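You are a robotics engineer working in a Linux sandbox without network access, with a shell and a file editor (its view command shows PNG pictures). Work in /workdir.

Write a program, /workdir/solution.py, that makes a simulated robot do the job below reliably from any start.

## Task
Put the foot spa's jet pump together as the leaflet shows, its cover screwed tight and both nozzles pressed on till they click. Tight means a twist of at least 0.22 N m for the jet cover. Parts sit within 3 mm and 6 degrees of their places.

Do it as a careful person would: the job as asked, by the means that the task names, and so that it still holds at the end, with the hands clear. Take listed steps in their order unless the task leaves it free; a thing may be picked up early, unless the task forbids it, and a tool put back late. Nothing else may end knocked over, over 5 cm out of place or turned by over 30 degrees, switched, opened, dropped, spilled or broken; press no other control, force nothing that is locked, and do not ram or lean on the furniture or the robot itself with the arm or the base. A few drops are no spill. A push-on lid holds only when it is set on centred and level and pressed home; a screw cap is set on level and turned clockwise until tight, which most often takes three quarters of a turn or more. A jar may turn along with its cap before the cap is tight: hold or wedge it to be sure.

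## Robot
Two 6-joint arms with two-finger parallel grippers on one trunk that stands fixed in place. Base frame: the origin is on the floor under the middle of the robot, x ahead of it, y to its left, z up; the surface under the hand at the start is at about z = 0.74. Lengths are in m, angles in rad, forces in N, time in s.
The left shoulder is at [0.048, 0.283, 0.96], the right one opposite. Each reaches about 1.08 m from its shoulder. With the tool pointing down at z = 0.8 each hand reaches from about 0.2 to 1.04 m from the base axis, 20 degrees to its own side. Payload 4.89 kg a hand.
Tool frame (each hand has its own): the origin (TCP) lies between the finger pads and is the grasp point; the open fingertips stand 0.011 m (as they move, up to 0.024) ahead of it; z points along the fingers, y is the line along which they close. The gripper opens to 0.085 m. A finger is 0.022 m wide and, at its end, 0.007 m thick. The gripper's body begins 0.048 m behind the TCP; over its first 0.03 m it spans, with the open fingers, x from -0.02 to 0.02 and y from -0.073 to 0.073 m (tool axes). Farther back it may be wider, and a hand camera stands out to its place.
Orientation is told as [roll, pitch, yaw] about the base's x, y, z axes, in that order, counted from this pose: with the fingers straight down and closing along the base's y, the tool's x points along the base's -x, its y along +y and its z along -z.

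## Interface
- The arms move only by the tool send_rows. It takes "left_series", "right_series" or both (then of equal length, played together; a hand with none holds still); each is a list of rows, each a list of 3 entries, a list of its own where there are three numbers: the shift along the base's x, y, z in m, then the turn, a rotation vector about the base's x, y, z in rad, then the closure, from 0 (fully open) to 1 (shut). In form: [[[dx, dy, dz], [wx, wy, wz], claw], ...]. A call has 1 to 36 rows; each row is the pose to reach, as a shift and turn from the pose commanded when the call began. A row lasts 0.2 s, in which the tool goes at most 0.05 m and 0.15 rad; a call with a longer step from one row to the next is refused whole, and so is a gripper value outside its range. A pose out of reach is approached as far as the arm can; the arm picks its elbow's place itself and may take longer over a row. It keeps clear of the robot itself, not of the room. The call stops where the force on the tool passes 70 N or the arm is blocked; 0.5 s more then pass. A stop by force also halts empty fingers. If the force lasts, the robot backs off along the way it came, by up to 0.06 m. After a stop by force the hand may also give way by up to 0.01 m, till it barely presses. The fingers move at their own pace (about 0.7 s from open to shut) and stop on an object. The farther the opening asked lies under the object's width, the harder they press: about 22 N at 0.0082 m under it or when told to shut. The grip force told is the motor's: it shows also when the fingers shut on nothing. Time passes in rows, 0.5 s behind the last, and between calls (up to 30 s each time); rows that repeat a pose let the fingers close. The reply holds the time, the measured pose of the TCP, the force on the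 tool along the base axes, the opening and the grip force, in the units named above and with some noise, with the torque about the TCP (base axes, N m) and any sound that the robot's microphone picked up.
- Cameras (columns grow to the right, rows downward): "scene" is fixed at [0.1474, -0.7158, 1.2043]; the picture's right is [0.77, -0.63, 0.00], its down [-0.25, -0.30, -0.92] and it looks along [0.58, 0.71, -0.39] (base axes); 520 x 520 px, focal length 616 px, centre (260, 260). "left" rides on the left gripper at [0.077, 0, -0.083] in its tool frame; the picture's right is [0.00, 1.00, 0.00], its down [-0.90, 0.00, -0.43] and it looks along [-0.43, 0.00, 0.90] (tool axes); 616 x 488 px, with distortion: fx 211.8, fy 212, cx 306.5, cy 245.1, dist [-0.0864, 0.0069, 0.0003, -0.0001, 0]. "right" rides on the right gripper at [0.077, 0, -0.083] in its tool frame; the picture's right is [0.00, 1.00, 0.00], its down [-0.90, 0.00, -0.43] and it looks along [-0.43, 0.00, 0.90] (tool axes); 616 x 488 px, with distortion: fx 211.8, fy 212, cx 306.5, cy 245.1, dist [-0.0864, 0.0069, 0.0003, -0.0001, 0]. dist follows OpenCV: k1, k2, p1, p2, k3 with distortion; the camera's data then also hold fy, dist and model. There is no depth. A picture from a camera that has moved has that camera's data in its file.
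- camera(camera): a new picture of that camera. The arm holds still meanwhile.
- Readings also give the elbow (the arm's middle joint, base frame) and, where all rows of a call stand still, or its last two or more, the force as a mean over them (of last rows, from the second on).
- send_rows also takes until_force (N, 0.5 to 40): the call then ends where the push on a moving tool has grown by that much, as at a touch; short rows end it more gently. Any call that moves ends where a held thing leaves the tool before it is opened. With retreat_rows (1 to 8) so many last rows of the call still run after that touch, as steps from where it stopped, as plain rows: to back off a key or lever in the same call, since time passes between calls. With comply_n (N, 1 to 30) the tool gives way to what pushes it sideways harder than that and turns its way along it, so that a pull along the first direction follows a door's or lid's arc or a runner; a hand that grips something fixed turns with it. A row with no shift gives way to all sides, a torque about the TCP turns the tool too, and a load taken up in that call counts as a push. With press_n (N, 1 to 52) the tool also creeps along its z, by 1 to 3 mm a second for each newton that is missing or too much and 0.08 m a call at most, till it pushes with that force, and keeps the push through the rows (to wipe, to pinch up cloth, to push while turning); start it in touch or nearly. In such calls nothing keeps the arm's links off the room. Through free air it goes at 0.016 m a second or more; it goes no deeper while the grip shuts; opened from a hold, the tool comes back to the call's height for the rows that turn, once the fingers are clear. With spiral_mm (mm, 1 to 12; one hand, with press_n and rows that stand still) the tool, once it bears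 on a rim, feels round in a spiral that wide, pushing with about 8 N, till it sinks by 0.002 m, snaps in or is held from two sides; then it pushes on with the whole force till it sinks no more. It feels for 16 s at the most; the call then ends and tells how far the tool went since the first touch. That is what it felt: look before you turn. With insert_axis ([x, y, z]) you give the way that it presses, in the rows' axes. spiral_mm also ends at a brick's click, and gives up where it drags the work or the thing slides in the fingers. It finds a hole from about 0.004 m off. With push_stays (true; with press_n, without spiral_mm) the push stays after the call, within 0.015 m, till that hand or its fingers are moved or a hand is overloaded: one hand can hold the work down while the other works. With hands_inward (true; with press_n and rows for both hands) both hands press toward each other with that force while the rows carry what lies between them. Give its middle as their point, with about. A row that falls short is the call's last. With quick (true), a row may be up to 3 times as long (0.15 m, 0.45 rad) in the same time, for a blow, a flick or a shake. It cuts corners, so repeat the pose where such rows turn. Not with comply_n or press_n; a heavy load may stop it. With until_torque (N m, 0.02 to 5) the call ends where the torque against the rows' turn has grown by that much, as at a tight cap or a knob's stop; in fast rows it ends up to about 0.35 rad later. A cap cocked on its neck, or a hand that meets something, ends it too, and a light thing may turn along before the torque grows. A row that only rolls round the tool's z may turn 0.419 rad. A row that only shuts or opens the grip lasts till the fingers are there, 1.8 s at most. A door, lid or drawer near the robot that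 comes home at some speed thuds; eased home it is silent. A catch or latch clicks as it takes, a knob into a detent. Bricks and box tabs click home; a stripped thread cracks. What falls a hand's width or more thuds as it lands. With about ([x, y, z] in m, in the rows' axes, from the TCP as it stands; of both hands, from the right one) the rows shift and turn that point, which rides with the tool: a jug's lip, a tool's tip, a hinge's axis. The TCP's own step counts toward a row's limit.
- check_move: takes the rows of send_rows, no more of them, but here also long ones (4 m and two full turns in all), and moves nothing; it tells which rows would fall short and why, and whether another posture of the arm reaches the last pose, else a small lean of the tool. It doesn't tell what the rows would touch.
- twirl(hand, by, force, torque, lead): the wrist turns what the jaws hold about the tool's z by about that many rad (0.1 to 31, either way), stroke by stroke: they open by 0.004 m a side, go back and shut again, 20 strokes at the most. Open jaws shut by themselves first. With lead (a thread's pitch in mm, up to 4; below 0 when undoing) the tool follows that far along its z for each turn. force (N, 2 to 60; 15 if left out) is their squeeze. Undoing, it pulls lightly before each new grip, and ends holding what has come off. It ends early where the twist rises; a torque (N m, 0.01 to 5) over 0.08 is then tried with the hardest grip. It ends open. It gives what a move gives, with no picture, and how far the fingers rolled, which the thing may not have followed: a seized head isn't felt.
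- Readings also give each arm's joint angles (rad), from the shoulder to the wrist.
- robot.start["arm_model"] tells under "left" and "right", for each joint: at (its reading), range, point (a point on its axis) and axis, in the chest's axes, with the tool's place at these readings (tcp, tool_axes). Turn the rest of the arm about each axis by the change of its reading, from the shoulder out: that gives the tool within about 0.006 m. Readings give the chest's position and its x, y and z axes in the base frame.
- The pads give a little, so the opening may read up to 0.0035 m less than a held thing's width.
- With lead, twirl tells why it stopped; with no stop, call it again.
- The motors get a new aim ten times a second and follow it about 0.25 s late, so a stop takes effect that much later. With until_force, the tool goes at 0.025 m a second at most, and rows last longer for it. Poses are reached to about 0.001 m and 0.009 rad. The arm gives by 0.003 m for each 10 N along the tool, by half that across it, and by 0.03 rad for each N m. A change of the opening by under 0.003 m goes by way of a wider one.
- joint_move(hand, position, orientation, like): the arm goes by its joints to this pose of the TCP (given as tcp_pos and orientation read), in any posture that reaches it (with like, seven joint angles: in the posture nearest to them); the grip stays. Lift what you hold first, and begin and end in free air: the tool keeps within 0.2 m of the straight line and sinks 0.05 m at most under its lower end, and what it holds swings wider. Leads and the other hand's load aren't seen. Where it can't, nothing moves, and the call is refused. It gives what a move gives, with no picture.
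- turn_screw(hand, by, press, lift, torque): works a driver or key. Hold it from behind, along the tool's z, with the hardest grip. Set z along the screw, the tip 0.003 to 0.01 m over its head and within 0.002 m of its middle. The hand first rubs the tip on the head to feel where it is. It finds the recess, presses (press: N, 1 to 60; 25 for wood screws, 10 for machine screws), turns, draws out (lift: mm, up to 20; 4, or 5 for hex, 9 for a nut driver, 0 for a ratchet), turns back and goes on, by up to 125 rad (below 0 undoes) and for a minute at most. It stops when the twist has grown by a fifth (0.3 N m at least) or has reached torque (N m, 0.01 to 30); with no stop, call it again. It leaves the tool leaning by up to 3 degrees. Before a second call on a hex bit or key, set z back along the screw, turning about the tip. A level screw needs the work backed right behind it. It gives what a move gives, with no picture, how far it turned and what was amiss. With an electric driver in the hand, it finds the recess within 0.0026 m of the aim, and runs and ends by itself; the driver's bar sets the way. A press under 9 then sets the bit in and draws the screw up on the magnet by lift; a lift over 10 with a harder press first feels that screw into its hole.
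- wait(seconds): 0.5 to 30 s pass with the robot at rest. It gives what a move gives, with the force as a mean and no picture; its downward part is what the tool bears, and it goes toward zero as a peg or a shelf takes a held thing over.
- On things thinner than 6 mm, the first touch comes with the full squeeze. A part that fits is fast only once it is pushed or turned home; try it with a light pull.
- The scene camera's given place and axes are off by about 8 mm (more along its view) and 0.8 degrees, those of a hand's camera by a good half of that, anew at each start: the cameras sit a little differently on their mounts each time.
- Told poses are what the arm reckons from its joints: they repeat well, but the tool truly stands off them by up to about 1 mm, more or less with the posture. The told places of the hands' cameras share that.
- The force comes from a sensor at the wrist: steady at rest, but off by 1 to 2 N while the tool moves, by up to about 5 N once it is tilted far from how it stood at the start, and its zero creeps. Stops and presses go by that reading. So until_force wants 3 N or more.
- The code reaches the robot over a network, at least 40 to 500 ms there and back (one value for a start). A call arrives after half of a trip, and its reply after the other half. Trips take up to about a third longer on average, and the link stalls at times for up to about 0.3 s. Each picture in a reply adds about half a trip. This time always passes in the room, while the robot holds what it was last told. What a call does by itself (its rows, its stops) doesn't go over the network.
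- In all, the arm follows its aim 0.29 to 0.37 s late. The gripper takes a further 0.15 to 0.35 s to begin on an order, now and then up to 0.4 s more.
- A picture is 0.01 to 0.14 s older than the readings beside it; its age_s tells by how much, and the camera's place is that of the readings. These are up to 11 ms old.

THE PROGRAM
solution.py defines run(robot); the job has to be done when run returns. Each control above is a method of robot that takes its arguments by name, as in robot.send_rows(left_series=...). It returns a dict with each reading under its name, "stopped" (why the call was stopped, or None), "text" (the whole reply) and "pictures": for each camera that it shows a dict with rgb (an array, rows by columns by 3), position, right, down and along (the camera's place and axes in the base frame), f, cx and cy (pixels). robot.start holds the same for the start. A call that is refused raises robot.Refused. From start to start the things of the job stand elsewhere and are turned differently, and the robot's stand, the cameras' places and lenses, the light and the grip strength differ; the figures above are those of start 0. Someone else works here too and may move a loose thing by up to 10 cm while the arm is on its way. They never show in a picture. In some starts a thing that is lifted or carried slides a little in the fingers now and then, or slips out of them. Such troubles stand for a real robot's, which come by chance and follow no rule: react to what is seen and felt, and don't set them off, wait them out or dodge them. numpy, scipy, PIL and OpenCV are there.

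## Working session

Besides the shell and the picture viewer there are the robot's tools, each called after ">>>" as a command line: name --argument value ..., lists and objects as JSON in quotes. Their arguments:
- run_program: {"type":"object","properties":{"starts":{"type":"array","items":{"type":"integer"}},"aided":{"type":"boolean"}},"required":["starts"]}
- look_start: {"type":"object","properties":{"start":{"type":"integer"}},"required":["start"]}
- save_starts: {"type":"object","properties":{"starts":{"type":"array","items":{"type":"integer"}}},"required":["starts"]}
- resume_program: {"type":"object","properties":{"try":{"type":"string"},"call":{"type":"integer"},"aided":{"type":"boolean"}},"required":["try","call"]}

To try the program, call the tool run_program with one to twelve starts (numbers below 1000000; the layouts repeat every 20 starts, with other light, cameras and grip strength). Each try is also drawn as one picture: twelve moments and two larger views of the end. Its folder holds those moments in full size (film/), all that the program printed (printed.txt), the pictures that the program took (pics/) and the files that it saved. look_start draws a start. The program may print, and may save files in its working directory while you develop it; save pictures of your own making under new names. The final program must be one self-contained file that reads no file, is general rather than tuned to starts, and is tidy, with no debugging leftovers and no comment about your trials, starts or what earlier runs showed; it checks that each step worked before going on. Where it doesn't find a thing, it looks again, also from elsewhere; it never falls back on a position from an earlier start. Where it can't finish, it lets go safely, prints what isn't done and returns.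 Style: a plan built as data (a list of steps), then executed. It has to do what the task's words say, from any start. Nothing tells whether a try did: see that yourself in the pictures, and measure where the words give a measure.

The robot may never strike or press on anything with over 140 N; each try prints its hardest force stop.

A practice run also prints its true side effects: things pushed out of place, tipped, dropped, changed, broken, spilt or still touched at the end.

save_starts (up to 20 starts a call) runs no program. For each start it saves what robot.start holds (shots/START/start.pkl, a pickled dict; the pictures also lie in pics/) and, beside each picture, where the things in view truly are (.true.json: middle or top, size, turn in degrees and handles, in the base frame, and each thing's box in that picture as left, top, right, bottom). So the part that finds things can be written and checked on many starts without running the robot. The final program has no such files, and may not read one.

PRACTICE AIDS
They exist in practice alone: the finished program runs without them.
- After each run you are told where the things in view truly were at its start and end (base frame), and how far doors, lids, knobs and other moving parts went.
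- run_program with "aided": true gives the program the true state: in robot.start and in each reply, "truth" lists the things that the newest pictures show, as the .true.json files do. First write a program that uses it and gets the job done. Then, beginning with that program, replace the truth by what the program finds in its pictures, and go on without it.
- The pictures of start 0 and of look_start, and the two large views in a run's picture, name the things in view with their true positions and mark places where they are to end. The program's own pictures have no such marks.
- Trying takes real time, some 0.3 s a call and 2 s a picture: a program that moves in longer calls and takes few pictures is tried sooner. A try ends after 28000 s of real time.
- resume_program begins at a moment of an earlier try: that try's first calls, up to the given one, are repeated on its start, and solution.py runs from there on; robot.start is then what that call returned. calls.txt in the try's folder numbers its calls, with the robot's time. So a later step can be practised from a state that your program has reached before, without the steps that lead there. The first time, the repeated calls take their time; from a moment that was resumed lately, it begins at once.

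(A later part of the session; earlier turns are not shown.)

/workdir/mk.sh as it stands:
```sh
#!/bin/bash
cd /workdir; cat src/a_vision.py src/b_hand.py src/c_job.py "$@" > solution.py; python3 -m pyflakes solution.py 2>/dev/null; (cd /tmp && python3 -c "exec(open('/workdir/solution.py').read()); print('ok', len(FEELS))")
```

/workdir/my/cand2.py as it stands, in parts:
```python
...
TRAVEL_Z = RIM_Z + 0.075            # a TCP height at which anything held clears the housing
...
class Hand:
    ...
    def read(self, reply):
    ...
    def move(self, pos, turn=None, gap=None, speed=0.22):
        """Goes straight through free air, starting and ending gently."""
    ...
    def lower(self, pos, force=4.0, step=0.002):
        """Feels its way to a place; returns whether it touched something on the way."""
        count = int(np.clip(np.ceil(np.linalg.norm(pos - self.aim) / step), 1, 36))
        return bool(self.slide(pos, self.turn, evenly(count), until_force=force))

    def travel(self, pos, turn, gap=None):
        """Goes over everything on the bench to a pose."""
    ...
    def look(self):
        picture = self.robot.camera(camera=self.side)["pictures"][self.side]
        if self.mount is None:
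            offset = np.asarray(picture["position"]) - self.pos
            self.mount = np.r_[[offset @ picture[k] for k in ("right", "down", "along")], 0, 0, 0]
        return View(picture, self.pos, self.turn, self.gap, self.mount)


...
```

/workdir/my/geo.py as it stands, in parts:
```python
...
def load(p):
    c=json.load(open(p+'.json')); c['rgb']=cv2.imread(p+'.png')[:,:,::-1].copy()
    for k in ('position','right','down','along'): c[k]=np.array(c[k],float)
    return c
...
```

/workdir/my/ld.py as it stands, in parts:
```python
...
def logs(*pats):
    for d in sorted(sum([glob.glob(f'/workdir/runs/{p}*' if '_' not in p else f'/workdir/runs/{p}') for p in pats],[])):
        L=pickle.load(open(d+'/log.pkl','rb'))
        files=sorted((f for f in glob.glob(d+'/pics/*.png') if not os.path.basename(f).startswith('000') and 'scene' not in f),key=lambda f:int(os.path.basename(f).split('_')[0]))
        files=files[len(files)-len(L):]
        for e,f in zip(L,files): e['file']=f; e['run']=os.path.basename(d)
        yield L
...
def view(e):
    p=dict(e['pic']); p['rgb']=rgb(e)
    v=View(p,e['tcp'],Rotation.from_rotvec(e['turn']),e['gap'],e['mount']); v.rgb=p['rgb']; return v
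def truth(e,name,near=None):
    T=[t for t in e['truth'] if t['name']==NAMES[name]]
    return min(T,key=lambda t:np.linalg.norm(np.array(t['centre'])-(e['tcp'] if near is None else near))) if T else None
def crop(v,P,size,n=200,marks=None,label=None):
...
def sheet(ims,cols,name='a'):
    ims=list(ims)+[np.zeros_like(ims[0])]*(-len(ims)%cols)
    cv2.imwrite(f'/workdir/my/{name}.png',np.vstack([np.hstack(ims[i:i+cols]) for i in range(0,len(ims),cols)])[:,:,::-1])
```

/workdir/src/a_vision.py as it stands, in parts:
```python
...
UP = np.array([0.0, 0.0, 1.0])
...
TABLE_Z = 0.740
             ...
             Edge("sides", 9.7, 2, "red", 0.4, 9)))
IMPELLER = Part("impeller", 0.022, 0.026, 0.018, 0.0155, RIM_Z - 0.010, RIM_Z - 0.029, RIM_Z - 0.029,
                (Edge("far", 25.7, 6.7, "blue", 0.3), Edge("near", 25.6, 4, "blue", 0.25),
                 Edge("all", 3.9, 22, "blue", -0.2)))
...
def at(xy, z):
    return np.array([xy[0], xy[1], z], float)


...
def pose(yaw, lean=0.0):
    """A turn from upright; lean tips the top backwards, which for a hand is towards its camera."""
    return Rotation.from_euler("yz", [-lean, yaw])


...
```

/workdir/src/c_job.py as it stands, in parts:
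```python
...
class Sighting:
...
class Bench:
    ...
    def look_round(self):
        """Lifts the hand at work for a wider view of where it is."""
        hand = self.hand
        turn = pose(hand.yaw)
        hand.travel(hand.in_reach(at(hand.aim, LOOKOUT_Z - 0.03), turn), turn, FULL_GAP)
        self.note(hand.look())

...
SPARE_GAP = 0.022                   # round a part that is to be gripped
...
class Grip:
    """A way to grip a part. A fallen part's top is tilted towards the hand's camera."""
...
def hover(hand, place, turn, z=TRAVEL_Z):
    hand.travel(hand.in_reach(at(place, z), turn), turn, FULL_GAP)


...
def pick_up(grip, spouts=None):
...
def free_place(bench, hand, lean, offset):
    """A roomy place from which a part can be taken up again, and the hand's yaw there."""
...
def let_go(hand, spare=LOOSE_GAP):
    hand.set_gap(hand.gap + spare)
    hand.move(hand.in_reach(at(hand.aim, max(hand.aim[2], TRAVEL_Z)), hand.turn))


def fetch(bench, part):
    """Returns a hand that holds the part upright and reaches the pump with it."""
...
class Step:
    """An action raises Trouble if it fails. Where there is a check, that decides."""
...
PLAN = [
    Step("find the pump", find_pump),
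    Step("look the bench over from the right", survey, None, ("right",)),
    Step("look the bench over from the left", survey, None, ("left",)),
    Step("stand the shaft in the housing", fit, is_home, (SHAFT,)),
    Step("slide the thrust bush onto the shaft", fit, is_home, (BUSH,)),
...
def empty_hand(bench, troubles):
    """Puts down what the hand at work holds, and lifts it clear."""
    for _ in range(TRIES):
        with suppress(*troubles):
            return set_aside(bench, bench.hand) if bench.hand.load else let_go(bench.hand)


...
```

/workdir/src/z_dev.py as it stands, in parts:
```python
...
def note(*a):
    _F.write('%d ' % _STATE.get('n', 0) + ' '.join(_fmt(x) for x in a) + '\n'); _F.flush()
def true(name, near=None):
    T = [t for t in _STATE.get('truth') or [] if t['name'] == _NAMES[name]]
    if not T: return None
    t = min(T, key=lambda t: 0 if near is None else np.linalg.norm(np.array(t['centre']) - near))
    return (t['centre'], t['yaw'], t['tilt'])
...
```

>>> run_program --starts '[212,219,103,116,121,205]' --aided true

```text
start 212: the program ran to its end; ended at 497 s after 275 calls; force stops 0; side effects: none; picture: runs/031_start212/film.png
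truly, at the start (base frame, m): ceramic shaft middle [0.554, 0.19, 0.765], turned -111.0 degrees; thrust bush middle [0.789, 0.152, 0.744], turned 139.0 degrees; impeller middle [0.68, -0.046, 0.751], turned 68.0 degrees; hair screen middle [0.807, -0.048, 0.748], turned -59.0 degrees; jet cover middle [0.505, 0.045, 0.754], turned -70.0 degrees; jet nozzle middle [0.436, -0.08, 0.749], turned 66.0 degrees; jet nozzle middle [0.668, -0.23, 0.749], turned 82.0 degrees; drying block middle [0.554, 0.19, 0.749], turned -111.0 degrees
truly, at the end (base frame, m): ceramic shaft middle [0.554, 0.19, 0.765], turned -111.0 degrees; thrust bush middle [0.789, 0.152, 0.744], turned 139.0 degrees; impeller middle [0.68, -0.05, 0.751], turned 68.0 degrees; hair screen middle [0.807, -0.048, 0.748], turned -59.0 degrees; jet cover middle [0.505, 0.045, 0.754], turned -70.0 degrees; jet nozzle middle [0.436, -0.08, 0.749], turned 66.0 degrees; jet nozzle middle [0.668, -0.23, 0.749], turned 82.0 degrees; drying block middle [0.554, 0.19, 0.749], turned -111.0 degrees; leaflet middle [0.981, 0.06, 0.873], turned -90.0 degrees
The jet pump is assembled.

start 219: the program ran to its end; ended at 510 s after 294 calls; force stops 0; side effects: none; picture: runs/031_start219/film.png
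truly, at the start (base frame, m): ceramic shaft middle [0.591, 0.265, 0.765], turned -103.0 degrees; thrust bush middle [0.767, 0.346, 0.744], turned -25.0 degrees; impeller middle [0.778, 0.474, 0.751], turned 96.0 degrees; hair screen middle [0.841, 0.214, 0.748], turned -170.0 degrees; jet cover middle [0.71, -0.017, 0.754], turned 52.0 degrees; jet nozzle middle [0.886, -0.173, 0.749], turned 58.0 degrees; jet nozzle middle [0.832, -0.052, 0.749], turned 85.0 degrees; drying block middle [0.591, 0.265, 0.749], turned -103.0 degrees
truly, at the end (base frame, m): ceramic shaft middle [0.591, 0.265, 0.765], turned -103.0 degrees; thrust bush middle [0.767, 0.346, 0.744], turned -25.0 degrees; impeller middle [0.823, 0.503, 0.751], turned 90.0 degrees; hair screen middle [0.841, 0.214, 0.748], turned -170.0 degrees; jet cover middle [0.71, -0.017, 0.754], turned 52.0 degrees; jet nozzle middle [0.886, -0.173, 0.749], turned 58.0 degrees; jet nozzle middle [0.832, -0.052, 0.749], turned 85.0 degrees; drying block middle [0.591, 0.265, 0.749], turned -103.0 degrees; leaflet middle [1.031, 0.16, 0.873], turned -90.0 degrees; pleated filter middle [0.652, -0.845, 0.751], turned -90.0 degrees
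The jet pump is assembled.

start 103: the program ran to its end; ended at 493 s after 278 calls; force stops 0; side effects: none; picture: runs/031_start103/film.png
truly, at the start (base frame, m): ceramic shaft middle [0.58, 0.239, 0.765], turned -124.0 degrees; thrust bush middle [0.602, 0.019, 0.744], turned 91.0 degrees; impeller middle [0.712, -0.014, 0.751], turned 170.0 degrees; hair screen middle [0.806, 0.277, 0.748], turned 132.0 degrees; jet cover middle [0.669, -0.122, 0.754], turned 73.0 degrees; jet nozzle middle [0.835, 0.105, 0.749], turned 56.0 degrees; jet nozzle middle [0.766, -0.122, 0.749], turned 73.0 degrees; drying block middle [0.58, 0.239, 0.749], turned -124.0 degrees
truly, at the end (base frame, m): ceramic shaft middle [0.58, 0.239, 0.765], turned -124.0 degrees; thrust bush middle [0.602, 0.019, 0.744], turned 91.0 degrees; impeller middle [0.712, -0.013, 0.751], turned 158.0 degrees; hair screen middle [0.806, 0.277, 0.748], turned 132.0 degrees; jet cover middle [0.669, -0.122, 0.754], turned 73.0 degrees; jet nozzle middle [0.835, 0.105, 0.749], turned 56.0 degrees; jet nozzle middle [0.766, -0.122, 0.749], turned 73.0 degrees; drying block middle [0.58, 0.239, 0.749], turned -124.0 degrees; leaflet middle [1.03, 0.146, 0.873], turned -91.0 degrees; pleated filter middle [0.652, -0.895, 0.751], turned -90.0 degrees
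The jet pump is assembled.

start 116: the program ran to its end; ended at 492 s after 274 calls; force stops 0; side effects: none; picture: runs/031_start116/film.png
truly, at the start (base frame, m): ceramic shaft middle [0.519, 0.191, 0.765], turned -93.0 degrees; thrust bush middle [0.673, 0.26, 0.744], turned -14.0 degrees; impeller middle [0.701, 0.398, 0.751], turned 128.0 degrees; hair screen middle [0.457, -0.029, 0.748], turned 114.0 degrees; jet cover middle [0.864, -0.177, 0.754], turned -139.0 degrees; jet nozzle middle [0.813, 0.044, 0.749], turned -21.0 degrees; jet nozzle middle [0.581, -0.269, 0.749], turned 135.0 degrees; drying block middle [0.519, 0.191, 0.749], turned -93.0 degrees; leaflet middle [0.98, 0.149, 0.873], turned -91.0 degrees
truly, at the end (base frame, m): ceramic shaft middle [0.519, 0.191, 0.765], turned -93.0 degrees; thrust bush middle [0.673, 0.26, 0.744], turned -14.0 degrees; impeller middle [0.695, 0.406, 0.751], turned 149.0 degrees; hair screen middle [0.457, -0.029, 0.748], turned 114.0 degrees; jet cover middle [0.864, -0.177, 0.754], turned -139.0 degrees; jet nozzle middle [0.581, -0.269, 0.749], turned 135.0 degrees; drying block middle [0.519, 0.191, 0.749], turned -93.0 degrees; leaflet middle [0.98, 0.149, 0.873], turned -91.0 degrees
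The jet pump is assembled.

start 121: the program ran to its end; ended at 536 s after 295 calls; force stops 0; side effects: none; picture: runs/031_start121/film.png
truly, at the start (base frame, m): ceramic shaft middle [0.546, 0.113, 0.765], turned -98.0 degrees; thrust bush middle [0.607, 0.38, 0.744], turned 48.0 degrees; impeller middle [0.784, 0.25, 0.751], turned -108.0 degrees; hair screen middle [0.659, -0.134, 0.748], turned -138.0 degrees; jet cover middle [0.695, -0.304, 0.754], turned 173.0 degrees; jet nozzle middle [0.529, -0.254, 0.749], turned -89.0 degrees; jet nozzle middle [0.749, -0.095, 0.749], turned -107.0 degrees; drying block middle [0.546, 0.113, 0.749], turned -98.0 degrees
truly, at the end (base frame, m): ceramic shaft middle [0.546, 0.113, 0.765], turned -98.0 degrees; impeller middle [0.704, 0.202, 0.751], turned -125.0 degrees; hair screen middle [0.659, -0.134, 0.748], turned -138.0 degrees; jet cover middle [0.695, -0.304, 0.754], turned 173.0 degrees; jet nozzle middle [0.529, -0.254, 0.749], turned -89.0 degrees; jet nozzle middle [0.749, -0.095, 0.749], turned -107.0 degrees; drying block middle [0.546, 0.113, 0.749], turned -98.0 degrees; leaflet middle [0.969, 0.04, 0.873], turned -93.0 degrees
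The jet pump is assembled.

start 205: the program ran to its end; ended at 523 s after 283 calls; force stops 0; side effects: none; picture: runs/031_start205/film.png
truly, at the start (base frame, m): ceramic shaft middle [0.666, 0.135, 0.765], turned -92.0 degrees; thrust bush middle [0.657, 0.203, 0.744], turned 137.0 degrees; impeller middle [0.823, 0.209, 0.751], turned -131.0 degrees; hair screen middle [0.81, -0.044, 0.748], turned -80.0 degrees; jet cover middle [0.761, -0.349, 0.754], turned 52.0 degrees; jet nozzle middle [0.815, -0.21, 0.749], turned 25.0 degrees; jet nozzle middle [0.57, -0.22, 0.749], turned 158.0 degrees; drying block middle [0.666, 0.135, 0.749], turned -92.0 degrees
truly, at the end (base frame, m): ceramic shaft middle [0.666, 0.135, 0.765], turned -92.0 degrees; thrust bush middle [0.657, 0.203, 0.744], turned 137.0 degrees; impeller middle [0.824, 0.206, 0.751], turned -134.0 degrees; hair screen middle [0.81, -0.044, 0.748], turned -80.0 degrees; jet cover middle [0.761, -0.349, 0.754], turned 52.0 degrees; jet nozzle middle [0.815, -0.21, 0.749], turned 25.0 degrees; jet nozzle middle [0.57, -0.22, 0.749], turned 158.0 degrees; drying block middle [0.666, 0.135, 0.749], turned -92.0 degrees; leaflet middle [1.0, -0.095, 0.873], turned -81.0 degrees
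The jet pump is assembled.
```

```bash
cd /workdir && ./mk.sh; for d in runs/031*; do echo "-- $d"; grep "TRIAL\|VANES\|SLIP\|>>" $d/notes.txt | sed -E 's/^[0-9]+ //; s/0\.0//g; s/TRIAL //; s/to pump.*//' | tr '\n' ';' | cut -c1-900; echo; done
```

```text
ok 40
-- runs/031_start103
0 155 held 176 176 42.5 002;VANES 21 131;VANES 3 132;VANES 4 132;1 135 held 176 176 42.9 -003;2 155 held 176 176 43.5 005;3 135 held 169 169 43 003;  >> (stopped in row 5 (left hand): the held thing left the tool; the commanded pose is now the measured one);SLIP impeller dt 3.4 way [003 -005 0.1426] ;4 155 it slipped out of the fingers;5 135 held 173 169 43.5 -001;6 155 held 176 176 42.7 001;7 135 held 166 166 42.3 002;8 155 held 166 166 43.2 -008;9 135 held 176 176 42.7 -001;  >> (stopped in row 5 (left hand): the held thing left the tool; the commanded pose is now the measured one);SLIP impeller dt 3.1 way [0 -002 0.1396] ;10 155 it slipped out of the fingers;11 135 held 166 166 42.8 0;12 155 held 166 166 42.8 0;13 135 held 166 166 42.8 0;

-- runs/031_start116
0 155 held 173 173 33.8 -002;VANES 21 131;VANES 3 132;VANES 4 131;1 135 held 181 181 33.6 004;2 155 held 181 181 33.7 -001;3 135 held 177 177 33.8 0;  >> (stopped in row 5 (left hand): the held thing left the tool; the commanded pose is now the measured one);SLIP impeller dt 3.6 way [-002 002 0.1429] ;4 155 it slipped out of the fingers;5 135 held 181 181 33.8 -003;  >> (heard: thud stopped in row 6 (left hand): the held thing left the tool; the commanded pose is now the measured one);SLIP impeller dt 8.2 way [003 -011 075] ;6 155 it slipped out of the fingers;7 135 held 167 167 33.7 004;8 155 held 181 181 33.6 0;9 135 held 181 181 33.9 002;SLIP impeller dt 3.2 way [005 -001 0.1429] ;10 155 it slipped out of the fingers;11 135 held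 167 167 34.3 0;  >> (stopped in row 5 (left hand): the held thing left the tool; the commanded pose is now the measured one);SLIP impeller dt 3.5 way [-002 -0

-- runs/031_start121
0 155 held 181 175 34.8 0;VANES 21 128;VANES 3 126;VANES 4 125;1 135 held 173 173 34.6 001;2 155 held 181 175 34.7 002;3 135 held 167 167 34.3 -004;4 155 held 175 175 35.3 -006;5 135 held 175 175 34.8 004;6 155 held 175 175 34.6 -005;7 135 held 175 175 35.4 004;8 155 held 167 167 34.6 -003;  >> (stopped in row 5 (left hand): the held thing left the tool; the commanded pose is now the measured one);SLIP impeller dt 3.4 way [003 0 0.1442] ;9 135 it slipped out of the fingers;10 155 held 167 167 34.6 002;11 135 held 167 167 35 002;12 155 held 181 181 34.1 -001;13 135 held 173 167 34.9 031;

-- runs/031_start205
0 155 held 172 172 35.1 002;VANES 21 124;VANES 3 123;VANES 4 125;1 135 held 164 164 34.6 -002;2 155 held 176 176 34.6 005;3 135 held 176 176 34.9 0;4 155 held 18 18 34.5 001;5 135 held 176 176 34.9 001;6 155 held 168 168 35 006;7 135 held 176 176 34.6 004;8 155 held 176 176 34.5 001;9 135 held 18 18 34.6 003;10 155 held 176 176 34.9 0;11 135 held 168 168 34.2 -003;12 155 held 176 176 35.3 -002;13 135 held 176 176 34.1 002;

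-- runs/031_start212
0 155 held 168 168 33.5 007;VANES 21 13;VANES 3 129;VANES 4 129;1 135 held 168 168 34.4 005;2 155 held 165 165 34.5 -001;3 135 held 165 165 33.8 003;4 155 held 182 182 33.6 002;5 135 held 182 182 33.5 002;6 155 held 182 182 34 004;7 135 held 182 182 33.3 001;8 155 held 165 165 34.1 -004;9 135 held 182 182 33.8 003;10 155 held 182 182 33.9 0;11 135 held 182 182 33.6 -001;12 155 held 182 182 34.1 003;13 135 held 182 182 34 007;

-- runs/031_start219
0 155 held 181 181 22 -004;VANES 21 128;VANES 3 129;VANES 4 131;1 135 held 167 167 22.1 -005;2 155 held 167 167 22.3 003;  >> (heard: thud);SLIP impeller dt 7.6 way [001 001 082] ;3 135 it slipped out of the fingers;4 155 held 181 175 21.5 -004;  >> (heard: thud stopped in row 6 (left hand): the held thing left the tool; the commanded pose is now the measured one);SLIP impeller dt 7.8 way [003 001 083] ;5 135 it slipped out of the fingers;6 155 held 175 175 21.7 0;7 135 held 181 181 20.8 -001;8 155 held 175 175 21.8 -005;9 135 held 175 175 21.8 -003;10 155 held 165 165 22.1 001;11 135 held 175 175 21.7 -004;12 155 held 181 181 22.4 001;13 135 held 175 175 21.6 005;
```

```bash
cd /workdir && for f in runs/0{1,2}*/notes.txt; do grep -B1 SLIP $f | grep -v "^--" | awk -v f=${f:5:12} '/>>/{h=($0~/thud/?"THUD ":"") ($0~/left the tool/?"stop":""); next} /SLIP/{print f,$0,h; h=""}' ; done | sed 's/to pump//' | cut -c1-150; cat > my/t18.py <<'E'
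exec(open('/workdir/my/ld.py').read())
ims=[]
for L in logs('027_start212'):
    for e in L:
        if e['tag']==('take_upright','impeller'):
            t=truth(e,'impeller'); print(e['n'],t['centre'],t['yaw'],t['tilt'],e['tcp'])
            ims.append(crop(view(e),np.array(t['centre']),.09,250,label=str(e['n'])))
sheet(ims,4)
E
python3 my/t18.py; grep -n "^1[45][0-9] measure\|^18[0-9] measure" runs/027_start212/notes.txt | cut -c1-170
```

```text
019_start4/n 254 SLIP impeller dt 1.6 way [-0.0004 0 0.0651]  0.0001 shift [0 0 0.0649] 
020_start4/n 542 SLIP cover dt 2.4 way [-0.0001 0.0005 0.0386]  0.0007 shift [-0.0006 0.001 0] stop
020_start69/ 182 SLIP impeller dt 6.3 way [-0.1648 -0.1378 0.142]  0.0045 shift [-0.1699 -0.1418 0] THUD stop
022_start1/n 311 SLIP impeller dt 2.4 way [-0.0002 -0.0008 0.0501]  0.0019 shift [0 0 0.0548] 
022_start5/n 507 SLIP impeller dt 2.4 way [-0.001 0.0013 0.0491]  0.0021 shift [0 0 0.0533] 
022_start5/n 876 SLIP cover dt 3.7 way [-0.0001 0 0.1422]  0.3129 shift [0 0 0.1278] stop
022_start6/n 639 SLIP cover dt 31.4 way [0.0647 -0.1791 -0.0769]  0.1906 shift [0 0 -0.103] 
023_start10/ 296 SLIP impeller dt 8.4 way [-0.0496 -0.0406 0.1395]  0.2217 shift [-0.0494 -0.0403 0] THUD stop
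023_start10/ 358 SLIP impeller dt 3.5 way [-0.0001 -0.0001 0.1422]  0.2608 shift [0 0 0.1275] THUD 
027_start203 192 SLIP cover dt 2.1 way [-0.0001 0 0.0153]  0.2344 shift [0 0 0.015] stop
027_start212 91 SLIP impeller dt 3.4 way [0.0002 -0.0001 0.1401]  0.1082 shift [0 0 0.1275] THUD stop
027_start212 154 SLIP impeller dt 3.2 way [-0.0002 0 0.1428]  0.2632 shift [0 0 0.1275] THUD 
027_start212 192 SLIP impeller dt 3.2 way [0 0.0002 0.1426]  0.268 shift [0 0 0.1275] THUD 
027_start212 377 SLIP nozzle dt 6 way [0.1761 0.0847 0.1487]  0.0713 shift [0.2202 0.1036 0] THUD stop
027_start219 85 SLIP impeller dt 3 way [-0.0001 -0.0003 0.1429]  0.3215 shift [0 0 0.1275] THUD 
027_start219 304 SLIP nozzle dt 5.6 way [-0.0273 0.0618 0.1471]  0.146 shift [-0.0746 0.1646 0] THUD stop
86 [0.68, -0.046, 0.751] 68.0 0 [ 0.6795 -0.0459  0.798 ]
149 [0.569, -0.189, 0.751] -35.0 0 [ 0.5683 -0.1882  0.7982]
187 [0.572, -0.196, 0.751] -39.0 0 [ 0.5717 -0.1949  0.7979]
223 [0.572, -0.173, 0.751] 50.0 0 [ 0.5711 -0.1719  0.7977]
81:145 measure (. (. . .) [0.5685 -0.1888 0.74] 0.008) -> ([0.5684 -0.1891 0.74] 1) ((0.569 -0.189 0.751) -35 0)
83:149 measure (. (. . .) [0.5684 -0.1891 0.74] 0.006) -> ([0.5685 -0.189 0.74] 0.8833) ((0.569 -0.189 0.751) -35 0)
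98:182 measure (. (. . .) [0.5718 -0.1958 0.74] 0.008) -> ([0.5718 -0.1963 0.74] 1) ((0.572 -0.196 0.751) -39 0)
100:187 measure (. (. . .) [0.5718 -0.1963 0.74] 0.006) -> ([0.5718 -0.1956 0.74] 0.9) ((0.572 -0.196 0.751) -39 0)
```

```bash
cd /workdir && sed -i 's/IMPELLER = Part("impeller", 0.022, 0.026, 0.018, 0.0155,/IMPELLER = Part("impeller", 0.022, 0.026, 0.018, 0.014,/' src/a_vision.py && grep -n '^IMPELLER' src/a_vision.py; cat src/x_sab.py
```

```text
71:IMPELLER = Part("impeller", 0.022, 0.026, 0.018, 0.014, RIM_Z - 0.010, RIM_Z - 0.029, RIM_Z - 0.029,

# sabotage: after the first pick of each part, put it down fallen over
_fetch = fetch; _DONE = set()
def fetch(bench, part):
    hand = _fetch(bench, part); key = _STATE['step'].text
    if key in _DONE or part is COVER: return hand
    _DONE.add(key); rng = np.random.default_rng(int(hand.pos[0] * 1e5))
    hand.load.lean = -3; foot, b = free_place(bench, hand, -1.45, at((0, 0), .055)); xy = foot[:2]
    pre = {SHAFT: 0, BUSH: .2, IMPELLER: .85, SCREEN: .85, NOZZLE: .85 * ('second' in key)}[part]
    if pre:
        hand.travel(at(xy, TABLE_Z + .01) - pose(b).apply(hand.load.foot), pose(b)); hand.lower(hand.aim - .015 * UP); let_go(hand)
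        g = Grip(replace(part, grip=.002, width=.052) if part is IMPELLER else replace(part, grip=.005) if part is NOZZLE else part, at(xy, TABLE_Z), b, 0, pre, hand)
        hover(hand, g.tcp, g.turn); pick_up(g)
    lean = -1.45 if part is not SHAFT else -0.6
    yaw = b + (rng.uniform(-1.3, 1.3) if part is SHAFT else 0)
    hand.travel(at(xy, TRAVEL_Z), pose(yaw))
    hand.travel(at(xy, .79 if part is not SHAFT else .785), pose(yaw, lean)); let_go(hand, .03); hand.move(hand.aim, pose(b))
    hand.look(); note('LANDED', part.name, true(part.name, at(xy, .75)))
    raise Trouble('sabotage')
```

```bash
cd /workdir && cat > src/x_flip.py <<'E'

# experiment: turn the impeller over and back, several times
def _exp(bench):
    part = IMPELLER
    for k in range(5):
        try:
            hand = fetch(bench, part)
            hand.load.lean = -3; foot, b = free_place(bench, hand, -1.45, at((0, 0), .055)); xy = foot[:2]
            hand.travel(at(xy, TABLE_Z + .01) - pose(b).apply(hand.load.foot), pose(b)); hand.lower(hand.aim - .015 * UP); let_go(hand)
            if k == 4: return
            g = Grip(replace(part, grip=.002, width=.052), at(xy, TABLE_Z), b, 0, .85, hand)
            hover(hand, g.tcp, g.turn); pick_up(g)
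            hand.travel(at(xy, TRAVEL_Z), pose(b)); hand.travel(at(xy, .80), pose(b, -1.27)); hand.lower(at(xy, .76), 3, .0012)
            let_go(hand, SPARE_GAP); hand.move(hand.aim, pose(b))
            hand.look(); note('LANDED', part.name, xy, true(part.name, at(xy, .75)))
            bench.seen.insert(0, Sighting('impeller', xy, 1.0)); bench.upset.add(part)
        except Trouble as t:
            note('TRIAL', k, t); bench.upset.add(IMPELLER); empty_hand(bench, (Trouble,)); bench.look_round()
PLAN[3:] = [Step('exp', _exp)]
E
./mk.sh src/z_dev.py src/x_flip.py
```

```text
ok 40
```

>>> run_program --starts '[212,205,211,216]' --aided true

```text
start 212: the program ran to its end; ended at 483 s after 222 calls; force stops 0; side effects: none; picture: runs/032_start212/film.png
truly, at the start (base frame, m): ceramic shaft middle [0.554, 0.19, 0.765], turned -111.0 degrees; thrust bush middle [0.789, 0.152, 0.744], turned 139.0 degrees; impeller middle [0.68, -0.046, 0.751], turned 68.0 degrees; hair screen middle [0.807, -0.048, 0.748], turned -59.0 degrees; jet cover middle [0.505, 0.045, 0.754], turned -70.0 degrees; jet nozzle middle [0.436, -0.08, 0.749], turned 66.0 degrees; jet nozzle middle [0.668, -0.23, 0.749], turned 82.0 degrees; drying block middle [0.554, 0.19, 0.749], turned -111.0 degrees
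truly, at the end (base frame, m): ceramic shaft middle [0.554, 0.19, 0.765], turned -111.0 degrees; thrust bush middle [0.789, 0.152, 0.744], turned 139.0 degrees; impeller middle [0.57, 0.32, 0.751], turned 59.0 degrees; hair screen middle [0.807, -0.048, 0.748], turned -59.0 degrees; jet cover middle [0.505, 0.045, 0.754], turned -70.0 degrees; jet nozzle middle [0.436, -0.08, 0.749], turned 66.0 degrees; jet nozzle middle [0.668, -0.23, 0.749], turned 82.0 degrees; drying block middle [0.554, 0.19, 0.749], turned -111.0 degrees
The jet pump is assembled.

start 205: the program ran to its end; ended at 658 s after 299 calls; force stops 0; side effects: none; picture: runs/032_start205/film.png
truly, at the start (base frame, m): ceramic shaft middle [0.666, 0.135, 0.765], turned -92.0 degrees; thrust bush middle [0.657, 0.203, 0.744], turned 137.0 degrees; impeller middle [0.823, 0.209, 0.751], turned -131.0 degrees; hair screen middle [0.81, -0.044, 0.748], turned -80.0 degrees; jet cover middle [0.761, -0.349, 0.754], turned 52.0 degrees; jet nozzle middle [0.815, -0.21, 0.749], turned 25.0 degrees; jet nozzle middle [0.57, -0.22, 0.749], turned 158.0 degrees; drying block middle [0.666, 0.135, 0.749], turned -92.0 degrees
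truly, at the end (base frame, m): ceramic shaft middle [0.666, 0.135, 0.765], turned -92.0 degrees; thrust bush middle [0.657, 0.203, 0.744], turned 137.0 degrees; impeller middle [0.81, 0.2, 0.751], turned 103.0 degrees; hair screen middle [0.81, -0.044, 0.748], turned -80.0 degrees; jet cover middle [0.761, -0.349, 0.754], turned 52.0 degrees; jet nozzle middle [0.815, -0.21, 0.749], turned 25.0 degrees; jet nozzle middle [0.57, -0.22, 0.749], turned 158.0 degrees; drying block middle [0.666, 0.135, 0.749], turned -92.0 degrees; leaflet middle [1.0, -0.095, 0.873], turned -81.0 degrees
The jet pump is assembled.

start 211: the program ran to its end; ended at 734 s after 299 calls; force stops 0; side effects: none; picture: runs/032_start211/film.png
truly, at the start (base frame, m): ceramic shaft middle [0.709, 0.138, 0.765], turned -74.0 degrees; thrust bush middle [0.596, -0.062, 0.744], turned -19.0 degrees; impeller middle [0.847, 0.126, 0.751], turned 23.0 degrees; hair screen middle [0.658, -0.292, 0.748], turned 78.0 degrees; jet cover middle [0.79, -0.158, 0.754], turned -148.0 degrees; jet nozzle middle [0.846, -0.035, 0.749], turned -20.0 degrees; jet nozzle middle [0.593, -0.163, 0.749], turned 57.0 degrees; drying block middle [0.709, 0.138, 0.749], turned -74.0 degrees
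truly, at the end (base frame, m): ceramic shaft middle [0.709, 0.138, 0.765], turned -74.0 degrees; thrust bush middle [0.596, -0.062, 0.744], turned -19.0 degrees; impeller middle [0.81, 0.231, 0.751], turned 128.0 degrees; hair screen middle [0.658, -0.292, 0.748], turned 78.0 degrees; jet cover middle [0.79, -0.158, 0.754], turned -148.0 degrees; jet nozzle middle [0.846, -0.035, 0.749], turned -20.0 degrees; jet nozzle middle [0.593, -0.163, 0.749], turned 57.0 degrees; drying block middle [0.709, 0.138, 0.749], turned -74.0 degrees; leaflet middle [1.027, 0.009, 0.873], turned -92.0 degrees
The jet pump is assembled.

start 216: the program ran to its end; ended at 695 s after 299 calls; force stops 0; side effects: none; picture: runs/032_start216/film.png
truly, at the start (base frame, m): ceramic shaft middle [0.519, 0.191, 0.765], turned -93.0 degrees; thrust bush middle [0.673, 0.26, 0.744], turned -14.0 degrees; impeller middle [0.701, 0.398, 0.751], turned 128.0 degrees; hair screen middle [0.457, -0.029, 0.748], turned 114.0 degrees; jet cover middle [0.864, -0.177, 0.754], turned -139.0 degrees; jet nozzle middle [0.813, 0.044, 0.749], turned -21.0 degrees; jet nozzle middle [0.581, -0.269, 0.749], turned 135.0 degrees; drying block middle [0.519, 0.191, 0.749], turned -93.0 degrees; leaflet middle [0.98, 0.149, 0.873], turned -91.0 degrees
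truly, at the end (base frame, m): ceramic shaft middle [0.519, 0.191, 0.765], turned -93.0 degrees; thrust bush middle [0.673, 0.26, 0.744], turned -14.0 degrees; impeller middle [0.541, 0.411, 0.751], turned 82.0 degrees; hair screen middle [0.457, -0.029, 0.748], turned 114.0 degrees; jet cover middle [0.864, -0.177, 0.754], turned -139.0 degrees; jet nozzle middle [0.813, 0.044, 0.749], turned -21.0 degrees; jet nozzle middle [0.581, -0.269, 0.749], turned 135.0 degrees; drying block middle [0.519, 0.191, 0.749], turned -93.0 degrees
The jet pump is assembled.
```

```bash
cd /workdir && ./mk.sh; for d in runs/032*; do echo "-- $d"; grep "TRIAL\|LANDED\|SLIP\|>>\|resting_pose\|free_place (. \w* -1\.[0-3]" $d/notes.txt | sed -E 's/^[0-9]+ //; s/resting_pose.*\) \(\(/is (/; s/free_place.*->/to/; s/to pump.*//; s/LANDED.*\) /L /' | tr '\n' ';' | cut -c1-900; echo; done
```

```text
ok 40
-- runs/032_start205
L 17 180);is (0.808 0.197 0.751) 17 180);to ([0.81 0.2 0.74] 1.387) ;is (0.812 0.202 0.751) -145 0);L 16 150);is (0.811 0.206 0.754) 16 150);to ([0.81 0.2 0.74] 1.387) ;is (0.808 0.194 0.751) -28 0);L -88 180);is (0.809 0.192 0.751) -88 180);to ([0.81 0.2 0.74] 1.387) ;is (0.812 0.215 0.751) -32 0);L -63 148);is (0.816 0.199 0.754) -63 148);to ([0.81 0.2 0.74] 1.387) ;is (0.809 0.201 0.751) 12 0);

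-- runs/032_start211
L -141 180);is (0.805 0.219 0.751) -141 180);to ([0.81 0.23 0.74] 1.426) ;is (0.808 0.243 0.751) 35 0);L -143 145);is (0.814 0.229 0.754) -143 145);to ([0.81 0.23 0.74] 1.426) ;is (0.812 0.232 0.751) 78 0);L -168 180);is (0.808 0.23 0.751) -168 180);to ([0.81 0.23 0.74] 1.426) ;is (0.809 0.244 0.751) 62 0);L -159 180);is (0.807 0.225 0.751) -159 180);to ([0.81 0.23 0.74] 1.426) ;is (0.81 0.245 0.751) 46 0);

-- runs/032_start212
  >> (stopped in row 12 (left hand): the held thing left the tool; the commanded pose is now the measured one);SLIP impeller dt 6.9 way [-0.0447 0.2058 0.144] ;TRIAL 0 it slipped out of the fingers;is (0.627 0.152 0.751) -15 0);L 105 180);is (0.602 0.314 0.751) 105 180);to ([0.6 0.32 0.74] 0.0633) ;is (0.611 0.32 0.751) 71 0);L 116 150);is (0.602 0.32 0.754) 116 150);to ([0.6 0.32 0.74] 0.0633) ;  >> (heard: thud stopped in row 6 (left hand): the held thing left the tool; the commanded pose is now the measured one);SLIP impeller dt 4.5 way [0 0 0.1477] ;TRIAL 3 it slipped out of the fingers;is (0.596 0.314 0.751) 114 180);to ([0.57 0.32 0.74] 0.067) ;is (0.583 0.317 0.751) 55 0);

-- runs/032_start216
L 122 180);is (0.688 0.407 0.751) 122 180);to ([0.6 0.41 0.74] 0.2317) ;is (0.61 0.411 0.751) 69 0);L 130 180);is (0.592 0.408 0.751) 130 180);to ([0.57 0.41 0.74] 0.2457) ;is (0.565 0.407 0.751) 64 0);L 141 180);is (0.565 0.409 0.751) 141 180);to ([0.54 0.41 0.74] 0.2614) ;is (0.541 0.414 0.751) 57 0);L 134 150);is (0.542 0.414 0.754) 134 150);to ([0.54 0.41 0.74] 0.2614) ;is (0.538 0.411 0.751) 84 0);
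```

```bash
cd /workdir && cp solution.py my/cand3.py; ./mk.sh src/z_dev.py
```

```text
ok 40
```

>>> run_program --starts '[301,302,304,306,307,308,310,313,314,315,317,323]' --aided true

```text
start 301: the program ran to its end; ended at 644 s after 279 calls; force stops 0; side effects: none; picture: runs/033_start301/film.png
truly, at the start (base frame, m): ceramic shaft middle [0.546, 0.113, 0.765], turned -98.0 degrees; thrust bush middle [0.607, 0.38, 0.744], turned 48.0 degrees; impeller middle [0.784, 0.25, 0.751], turned -108.0 degrees; hair screen middle [0.659, -0.134, 0.748], turned -138.0 degrees; jet cover middle [0.695, -0.304, 0.754], turned 173.0 degrees; jet nozzle middle [0.529, -0.254, 0.749], turned -89.0 degrees; jet nozzle middle [0.749, -0.095, 0.749], turned -107.0 degrees; drying block middle [0.546, 0.113, 0.749], turned -98.0 degrees
truly, at the end (base frame, m): ceramic shaft middle [0.657, 0.06, 0.818], turned -94.0 degrees; impeller middle [0.658, 0.06, 0.829], turned 150.0 degrees; hair screen middle [0.657, 0.061, 0.85], turned 173.0 degrees; jet cover middle [0.657, 0.06, 0.853], turned 90.0 degrees; jet nozzle middle [0.657, 0.024, 0.86], turned -67.0 degrees; jet nozzle middle [0.657, 0.096, 0.86], turned -96.0 degrees; drying block middle [0.546, 0.113, 0.749], turned -98.0 degrees
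Trouble at 'slide the impeller onto the shaft': it slipped out of the fingers
The jet pump is assembled.

start 302: the program ran to its end; ended at 484 s after 234 calls; force stops 0; side effects: none; picture: runs/033_start302/film.png
truly, at the start (base frame, m): ceramic shaft middle [0.775, 0.241, 0.765], turned -74.0 degrees; thrust bush middle [0.894, 0.065, 0.744], turned 30.0 degrees; impeller middle [0.607, 0.106, 0.751], turned 168.0 degrees; hair screen middle [0.64, -0.011, 0.748], turned 5.0 degrees; jet cover middle [0.856, -0.073, 0.754], turned 43.0 degrees; jet nozzle middle [0.733, -0.084, 0.749], turned 26.0 degrees; jet nozzle middle [0.792, -0.215, 0.749], turned 108.0 degrees; drying block middle [0.775, 0.241, 0.749], turned -74.0 degrees
truly, at the end (base frame, m): hair screen middle [0.757, 0.06, 0.85], turned 10.0 degrees; jet cover middle [0.757, 0.06, 0.853], turned -95.0 degrees; jet nozzle middle [0.76, 0.096, 0.86], turned 101.0 degrees; jet nozzle middle [0.754, 0.024, 0.86], turned -163.0 degrees; drying block middle [0.775, 0.241, 0.749], turned -74.0 degrees
The jet pump is assembled.

start 304: the program ran to its end; ended at 524 s after 260 calls; force stops 0; side effects: none; picture: runs/033_start304/film.png
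truly, at the start (base frame, m): ceramic shaft middle [0.792, 0.133, 0.765], turned -63.0 degrees; thrust bush middle [0.601, 0.082, 0.744], turned -151.0 degrees; impeller middle [0.618, 0.201, 0.751], turned -119.0 degrees; hair screen middle [0.728, -0.099, 0.748], turned -44.0 degrees; jet cover middle [0.749, -0.248, 0.754], turned -101.0 degrees; jet nozzle middle [0.543, -0.058, 0.749], turned 19.0 degrees; jet nozzle middle [0.52, -0.103, 0.749], turned 153.0 degrees
truly, at the end (base frame, m): ceramic shaft middle [0.708, 0.06, 0.818], turned 30.0 degrees; impeller middle [0.708, 0.06, 0.829], turned 150.0 degrees; hair screen middle [0.707, 0.061, 0.85], turned -95.0 degrees; jet cover middle [0.707, 0.06, 0.853], turned 92.0 degrees; jet nozzle middle [0.706, 0.096, 0.86], turned 24.0 degrees; jet nozzle middle [0.708, 0.024, 0.86], turned 160.0 degrees; drying block middle [0.792, 0.133, 0.749], turned -63.0 degrees
The jet pump is assembled.

start 306: the program ran to its end; ended at 496 s after 254 calls; force stops 0; side effects: none; picture: runs/033_start306/film.png
truly, at the start (base frame, m): ceramic shaft middle [0.558, 0.139, 0.765], turned -86.0 degrees; thrust bush middle [0.65, 0.392, 0.744], turned 87.0 degrees; impeller middle [0.804, 0.295, 0.751], turned -127.0 degrees; hair screen middle [0.752, -0.119, 0.748], turned 132.0 degrees; jet cover middle [0.797, 0.023, 0.754], turned -53.0 degrees; jet nozzle middle [0.612, -0.018, 0.749], turned 73.0 degrees; jet nozzle middle [0.69, -0.303, 0.749], turned 97.0 degrees; drying block middle [0.558, 0.139, 0.749], turned -86.0 degrees
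truly, at the end (base frame, m): impeller middle [0.657, 0.11, 0.829], turned -143.0 degrees; jet cover middle [0.657, 0.11, 0.853], turned -92.0 degrees; jet nozzle middle [0.659, 0.146, 0.86], turned 77.0 degrees; jet nozzle middle [0.656, 0.074, 0.86], turned -174.0 degrees; drying block middle [0.558, 0.139, 0.749], turned -86.0 degrees
The jet pump is assembled.

start 307: the program ran to its end; ended at 440 s after 233 calls; force stops 0; side effects: none; picture: runs/033_start307/film.png
truly, at the start (base frame, m): ceramic shaft middle [0.737, 0.265, 0.765], turned -55.0 degrees; thrust bush middle [0.793, 0.082, 0.744], turned -6.0 degrees; impeller middle [0.498, 0.276, 0.751], turned 9.0 degrees; hair screen middle [0.549, 0.075, 0.748], turned 148.0 degrees; jet cover middle [0.706, -0.05, 0.754], turned -32.0 degrees; jet nozzle middle [0.815, -0.046, 0.749], turned -25.0 degrees; jet nozzle middle [0.582, -0.269, 0.749], turned 111.0 degrees; drying block middle [0.737, 0.265, 0.749], turned -55.0 degrees
truly, at the end (base frame, m): jet cover middle [0.657, 0.16, 0.853], turned 90.0 degrees; jet nozzle middle [0.657, 0.124, 0.86], turned 43.0 degrees; jet nozzle middle [0.657, 0.196, 0.86], turned -159.0 degrees; drying block middle [0.737, 0.265, 0.749], turned -55.0 degrees
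The jet pump is assembled.

start 308: the program ran to its end; ended at 486 s after 233 calls; force stops 0; side effects: none; picture: runs/033_start308/film.png
truly, at the start (base frame, m): ceramic shaft middle [0.798, 0.068, 0.765], turned -108.0 degrees; thrust bush middle [0.703, 0.107, 0.744], turned -7.0 degrees; impeller middle [0.706, 0.235, 0.751], turned -141.0 degrees; hair screen middle [0.816, -0.357, 0.748], turned 84.0 degrees; jet cover middle [0.82, -0.211, 0.754], turned 0.0 degrees; jet nozzle middle [0.593, 0.013, 0.749], turned -120.0 degrees; jet nozzle middle [0.587, -0.176, 0.749], turned -38.0 degrees; drying block middle [0.798, 0.068, 0.749], turned -108.0 degrees
truly, at the end (base frame, m): impeller middle [0.707, -0.04, 0.829], turned -167.0 degrees; jet cover middle [0.707, -0.04, 0.853], turned -90.0 degrees; jet nozzle middle [0.707, -0.004, 0.86], turned -53.0 degrees; jet nozzle middle [0.707, -0.076, 0.86], turned 40.0 degrees; drying block middle [0.798, 0.068, 0.749], turned -108.0 degrees
The jet pump is assembled.

start 310: the program ran to its end; ended at 438 s after 233 calls; force stops 0; side effects: none; picture: runs/033_start310/film.png
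truly, at the start (base frame, m): ceramic shaft middle [0.695, 0.174, 0.765], turned -62.0 degrees; thrust bush middle [0.737, 0.314, 0.744], turned 98.0 degrees; impeller middle [0.787, 0.259, 0.751], turned -93.0 degrees; hair screen middle [0.846, 0.064, 0.748], turned 54.0 degrees; jet cover middle [0.594, -0.276, 0.754], turned -153.0 degrees; jet nozzle middle [0.837, -0.264, 0.749], turned 173.0 degrees; jet nozzle middle [0.849, -0.073, 0.749], turned -123.0 degrees; drying block middle [0.695, 0.174, 0.749], turned -62.0 degrees
truly, at the end (base frame, m): hair screen middle [0.707, 0.06, 0.85], turned 80.0 degrees; jet cover middle [0.707, 0.06, 0.853], turned 90.0 degrees; jet nozzle middle [0.707, 0.096, 0.86], turned -98.0 degrees; jet nozzle middle [0.707, 0.024, 0.86], turned -45.0 degrees; drying block middle [0.695, 0.174, 0.749], turned -62.0 degrees
The jet pump is assembled.

start 313: the program ran to its end; ended at 497 s after 234 calls; force stops 0; side effects: none; picture: runs/033_start313/film.png
truly, at the start (base frame, m): ceramic shaft middle [0.586, 0.163, 0.765], turned -121.0 degrees; thrust bush middle [0.739, 0.24, 0.744], turned 170.0 degrees; impeller middle [0.853, 0.292, 0.751], turned -41.0 degrees; hair screen middle [0.826, 0.048, 0.748], turned 126.0 degrees; jet cover middle [0.805, -0.212, 0.754], turned 106.0 degrees; jet nozzle middle [0.595, -0.084, 0.749], turned -109.0 degrees; jet nozzle middle [0.615, 0.006, 0.749], turned -153.0 degrees; drying block middle [0.586, 0.163, 0.749], turned -121.0 degrees
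truly, at the end (base frame, m): hair screen middle [0.707, 0.11, 0.85], turned 89.0 degrees; jet cover middle [0.707, 0.11, 0.853], turned 89.0 degrees; jet nozzle middle [0.706, 0.074, 0.86], turned -43.0 degrees; jet nozzle middle [0.708, 0.146, 0.86], turned -87.0 degrees; drying block middle [0.586, 0.163, 0.749], turned -121.0 degrees
The jet pump is assembled.

start 314: the program ran to its end; ended at 497 s after 232 calls; force stops 0; side effects: none; picture: runs/033_start314/film.png
truly, at the start (base frame, m): ceramic shaft middle [0.76, 0.224, 0.765], turned -80.0 degrees; thrust bush middle [0.717, 0.297, 0.744], turned -89.0 degrees; impeller middle [0.89, 0.282, 0.751], turned 7.0 degrees; hair screen middle [0.669, -0.248, 0.748], turned 44.0 degrees; jet cover middle [0.837, -0.133, 0.754], turned -165.0 degrees; jet nozzle middle [0.878, -0.233, 0.749], turned -122.0 degrees; jet nozzle middle [0.695, -0.104, 0.749], turned -85.0 degrees; drying block middle [0.76, 0.224, 0.749], turned -80.0 degrees
truly, at the end (base frame, m): impeller middle [0.707, 0.06, 0.829], turned -12.0 degrees; jet cover middle [0.707, 0.06, 0.853], turned 91.0 degrees; jet nozzle middle [0.707, 0.024, 0.86], turned -31.0 degrees; jet nozzle middle [0.707, 0.096, 0.86], turned -6.0 degrees; drying block middle [0.76, 0.224, 0.749], turned -80.0 degrees
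The jet pump is assembled.

start 315: the program ran to its end; ended at 511 s after 258 calls; force stops 0; side effects: none; picture: runs/033_start315/film.png
truly, at the start (base frame, m): ceramic shaft middle [0.701, 0.143, 0.765], turned -55.0 degrees; thrust bush middle [0.587, 0.13, 0.744], turned -81.0 degrees; impeller middle [0.728, 0.26, 0.751], turned 175.0 degrees; hair screen middle [0.654, -0.179, 0.748], turned -165.0 degrees; jet cover middle [0.802, -0.087, 0.754], turned -18.0 degrees; jet nozzle middle [0.743, -0.245, 0.749], turned 51.0 degrees; jet nozzle middle [0.57, -0.039, 0.749], turned 14.0 degrees; drying block middle [0.701, 0.143, 0.749], turned -55.0 degrees
truly, at the end (base frame, m): impeller middle [0.707, 0.009, 0.829], turned 153.0 degrees; jet cover middle [0.707, 0.01, 0.853], turned -91.0 degrees; jet nozzle middle [0.708, 0.046, 0.86], turned 140.0 degrees; jet nozzle middle [0.706, -0.026, 0.86], turned 79.0 degrees; drying block middle [0.701, 0.143, 0.749], turned -55.0 degrees
The jet pump is assembled.

start 317: the program ran to its end; ended at 679 s after 332 calls; force stops 0; side effects: none; picture: runs/033_start317/film.png
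truly, at the start (base frame, m): ceramic shaft middle [0.698, 0.225, 0.765], turned -54.0 degrees; thrust bush middle [0.913, 0.288, 0.744], turned -48.0 degrees; impeller middle [0.785, -0.082, 0.751], turned -16.0 degrees; hair screen middle [0.937, -0.081, 0.748], turned 105.0 degrees; jet cover middle [0.787, -0.205, 0.754], turned -139.0 degrees; jet nozzle middle [0.935, 0.133, 0.749], turned 166.0 degrees; jet nozzle middle [0.752, -0.32, 0.749], turned 155.0 degrees
truly, at the end (base frame, m): jet cover middle [0.807, 0.06, 0.853], turned 89.0 degrees; jet nozzle middle [0.808, 0.096, 0.86], turned 83.0 degrees; jet nozzle middle [0.806, 0.024, 0.86], turned 111.0 degrees
The jet pump is assembled.

start 323: the program ran to its end; ended at 695 s after 327 calls; force stops 0; side effects: none; picture: runs/033_start323/film.png
truly, at the start (base frame, m): ceramic shaft middle [0.58, 0.239, 0.765], turned -124.0 degrees; thrust bush middle [0.602, 0.019, 0.744], turned 91.0 degrees; impeller middle [0.712, -0.014, 0.751], turned 170.0 degrees; hair screen middle [0.806, 0.277, 0.748], turned 132.0 degrees; jet cover middle [0.669, -0.122, 0.754], turned 73.0 degrees; jet nozzle middle [0.835, 0.105, 0.749], turned 56.0 degrees; jet nozzle middle [0.766, -0.122, 0.749], turned 73.0 degrees; drying block middle [0.58, 0.239, 0.749], turned -124.0 degrees
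truly, at the end (base frame, m): jet cover middle [0.707, 0.11, 0.853], turned -93.0 degrees; jet nozzle middle [0.705, 0.074, 0.86], turned -125.0 degrees; jet nozzle middle [0.709, 0.146, 0.86], turned 122.0 degrees; drying block middle [0.58, 0.239, 0.749], turned -124.0 degrees
Trouble at 'press the first nozzle on': it slipped out of the fingers
The jet pump is assembled.
```

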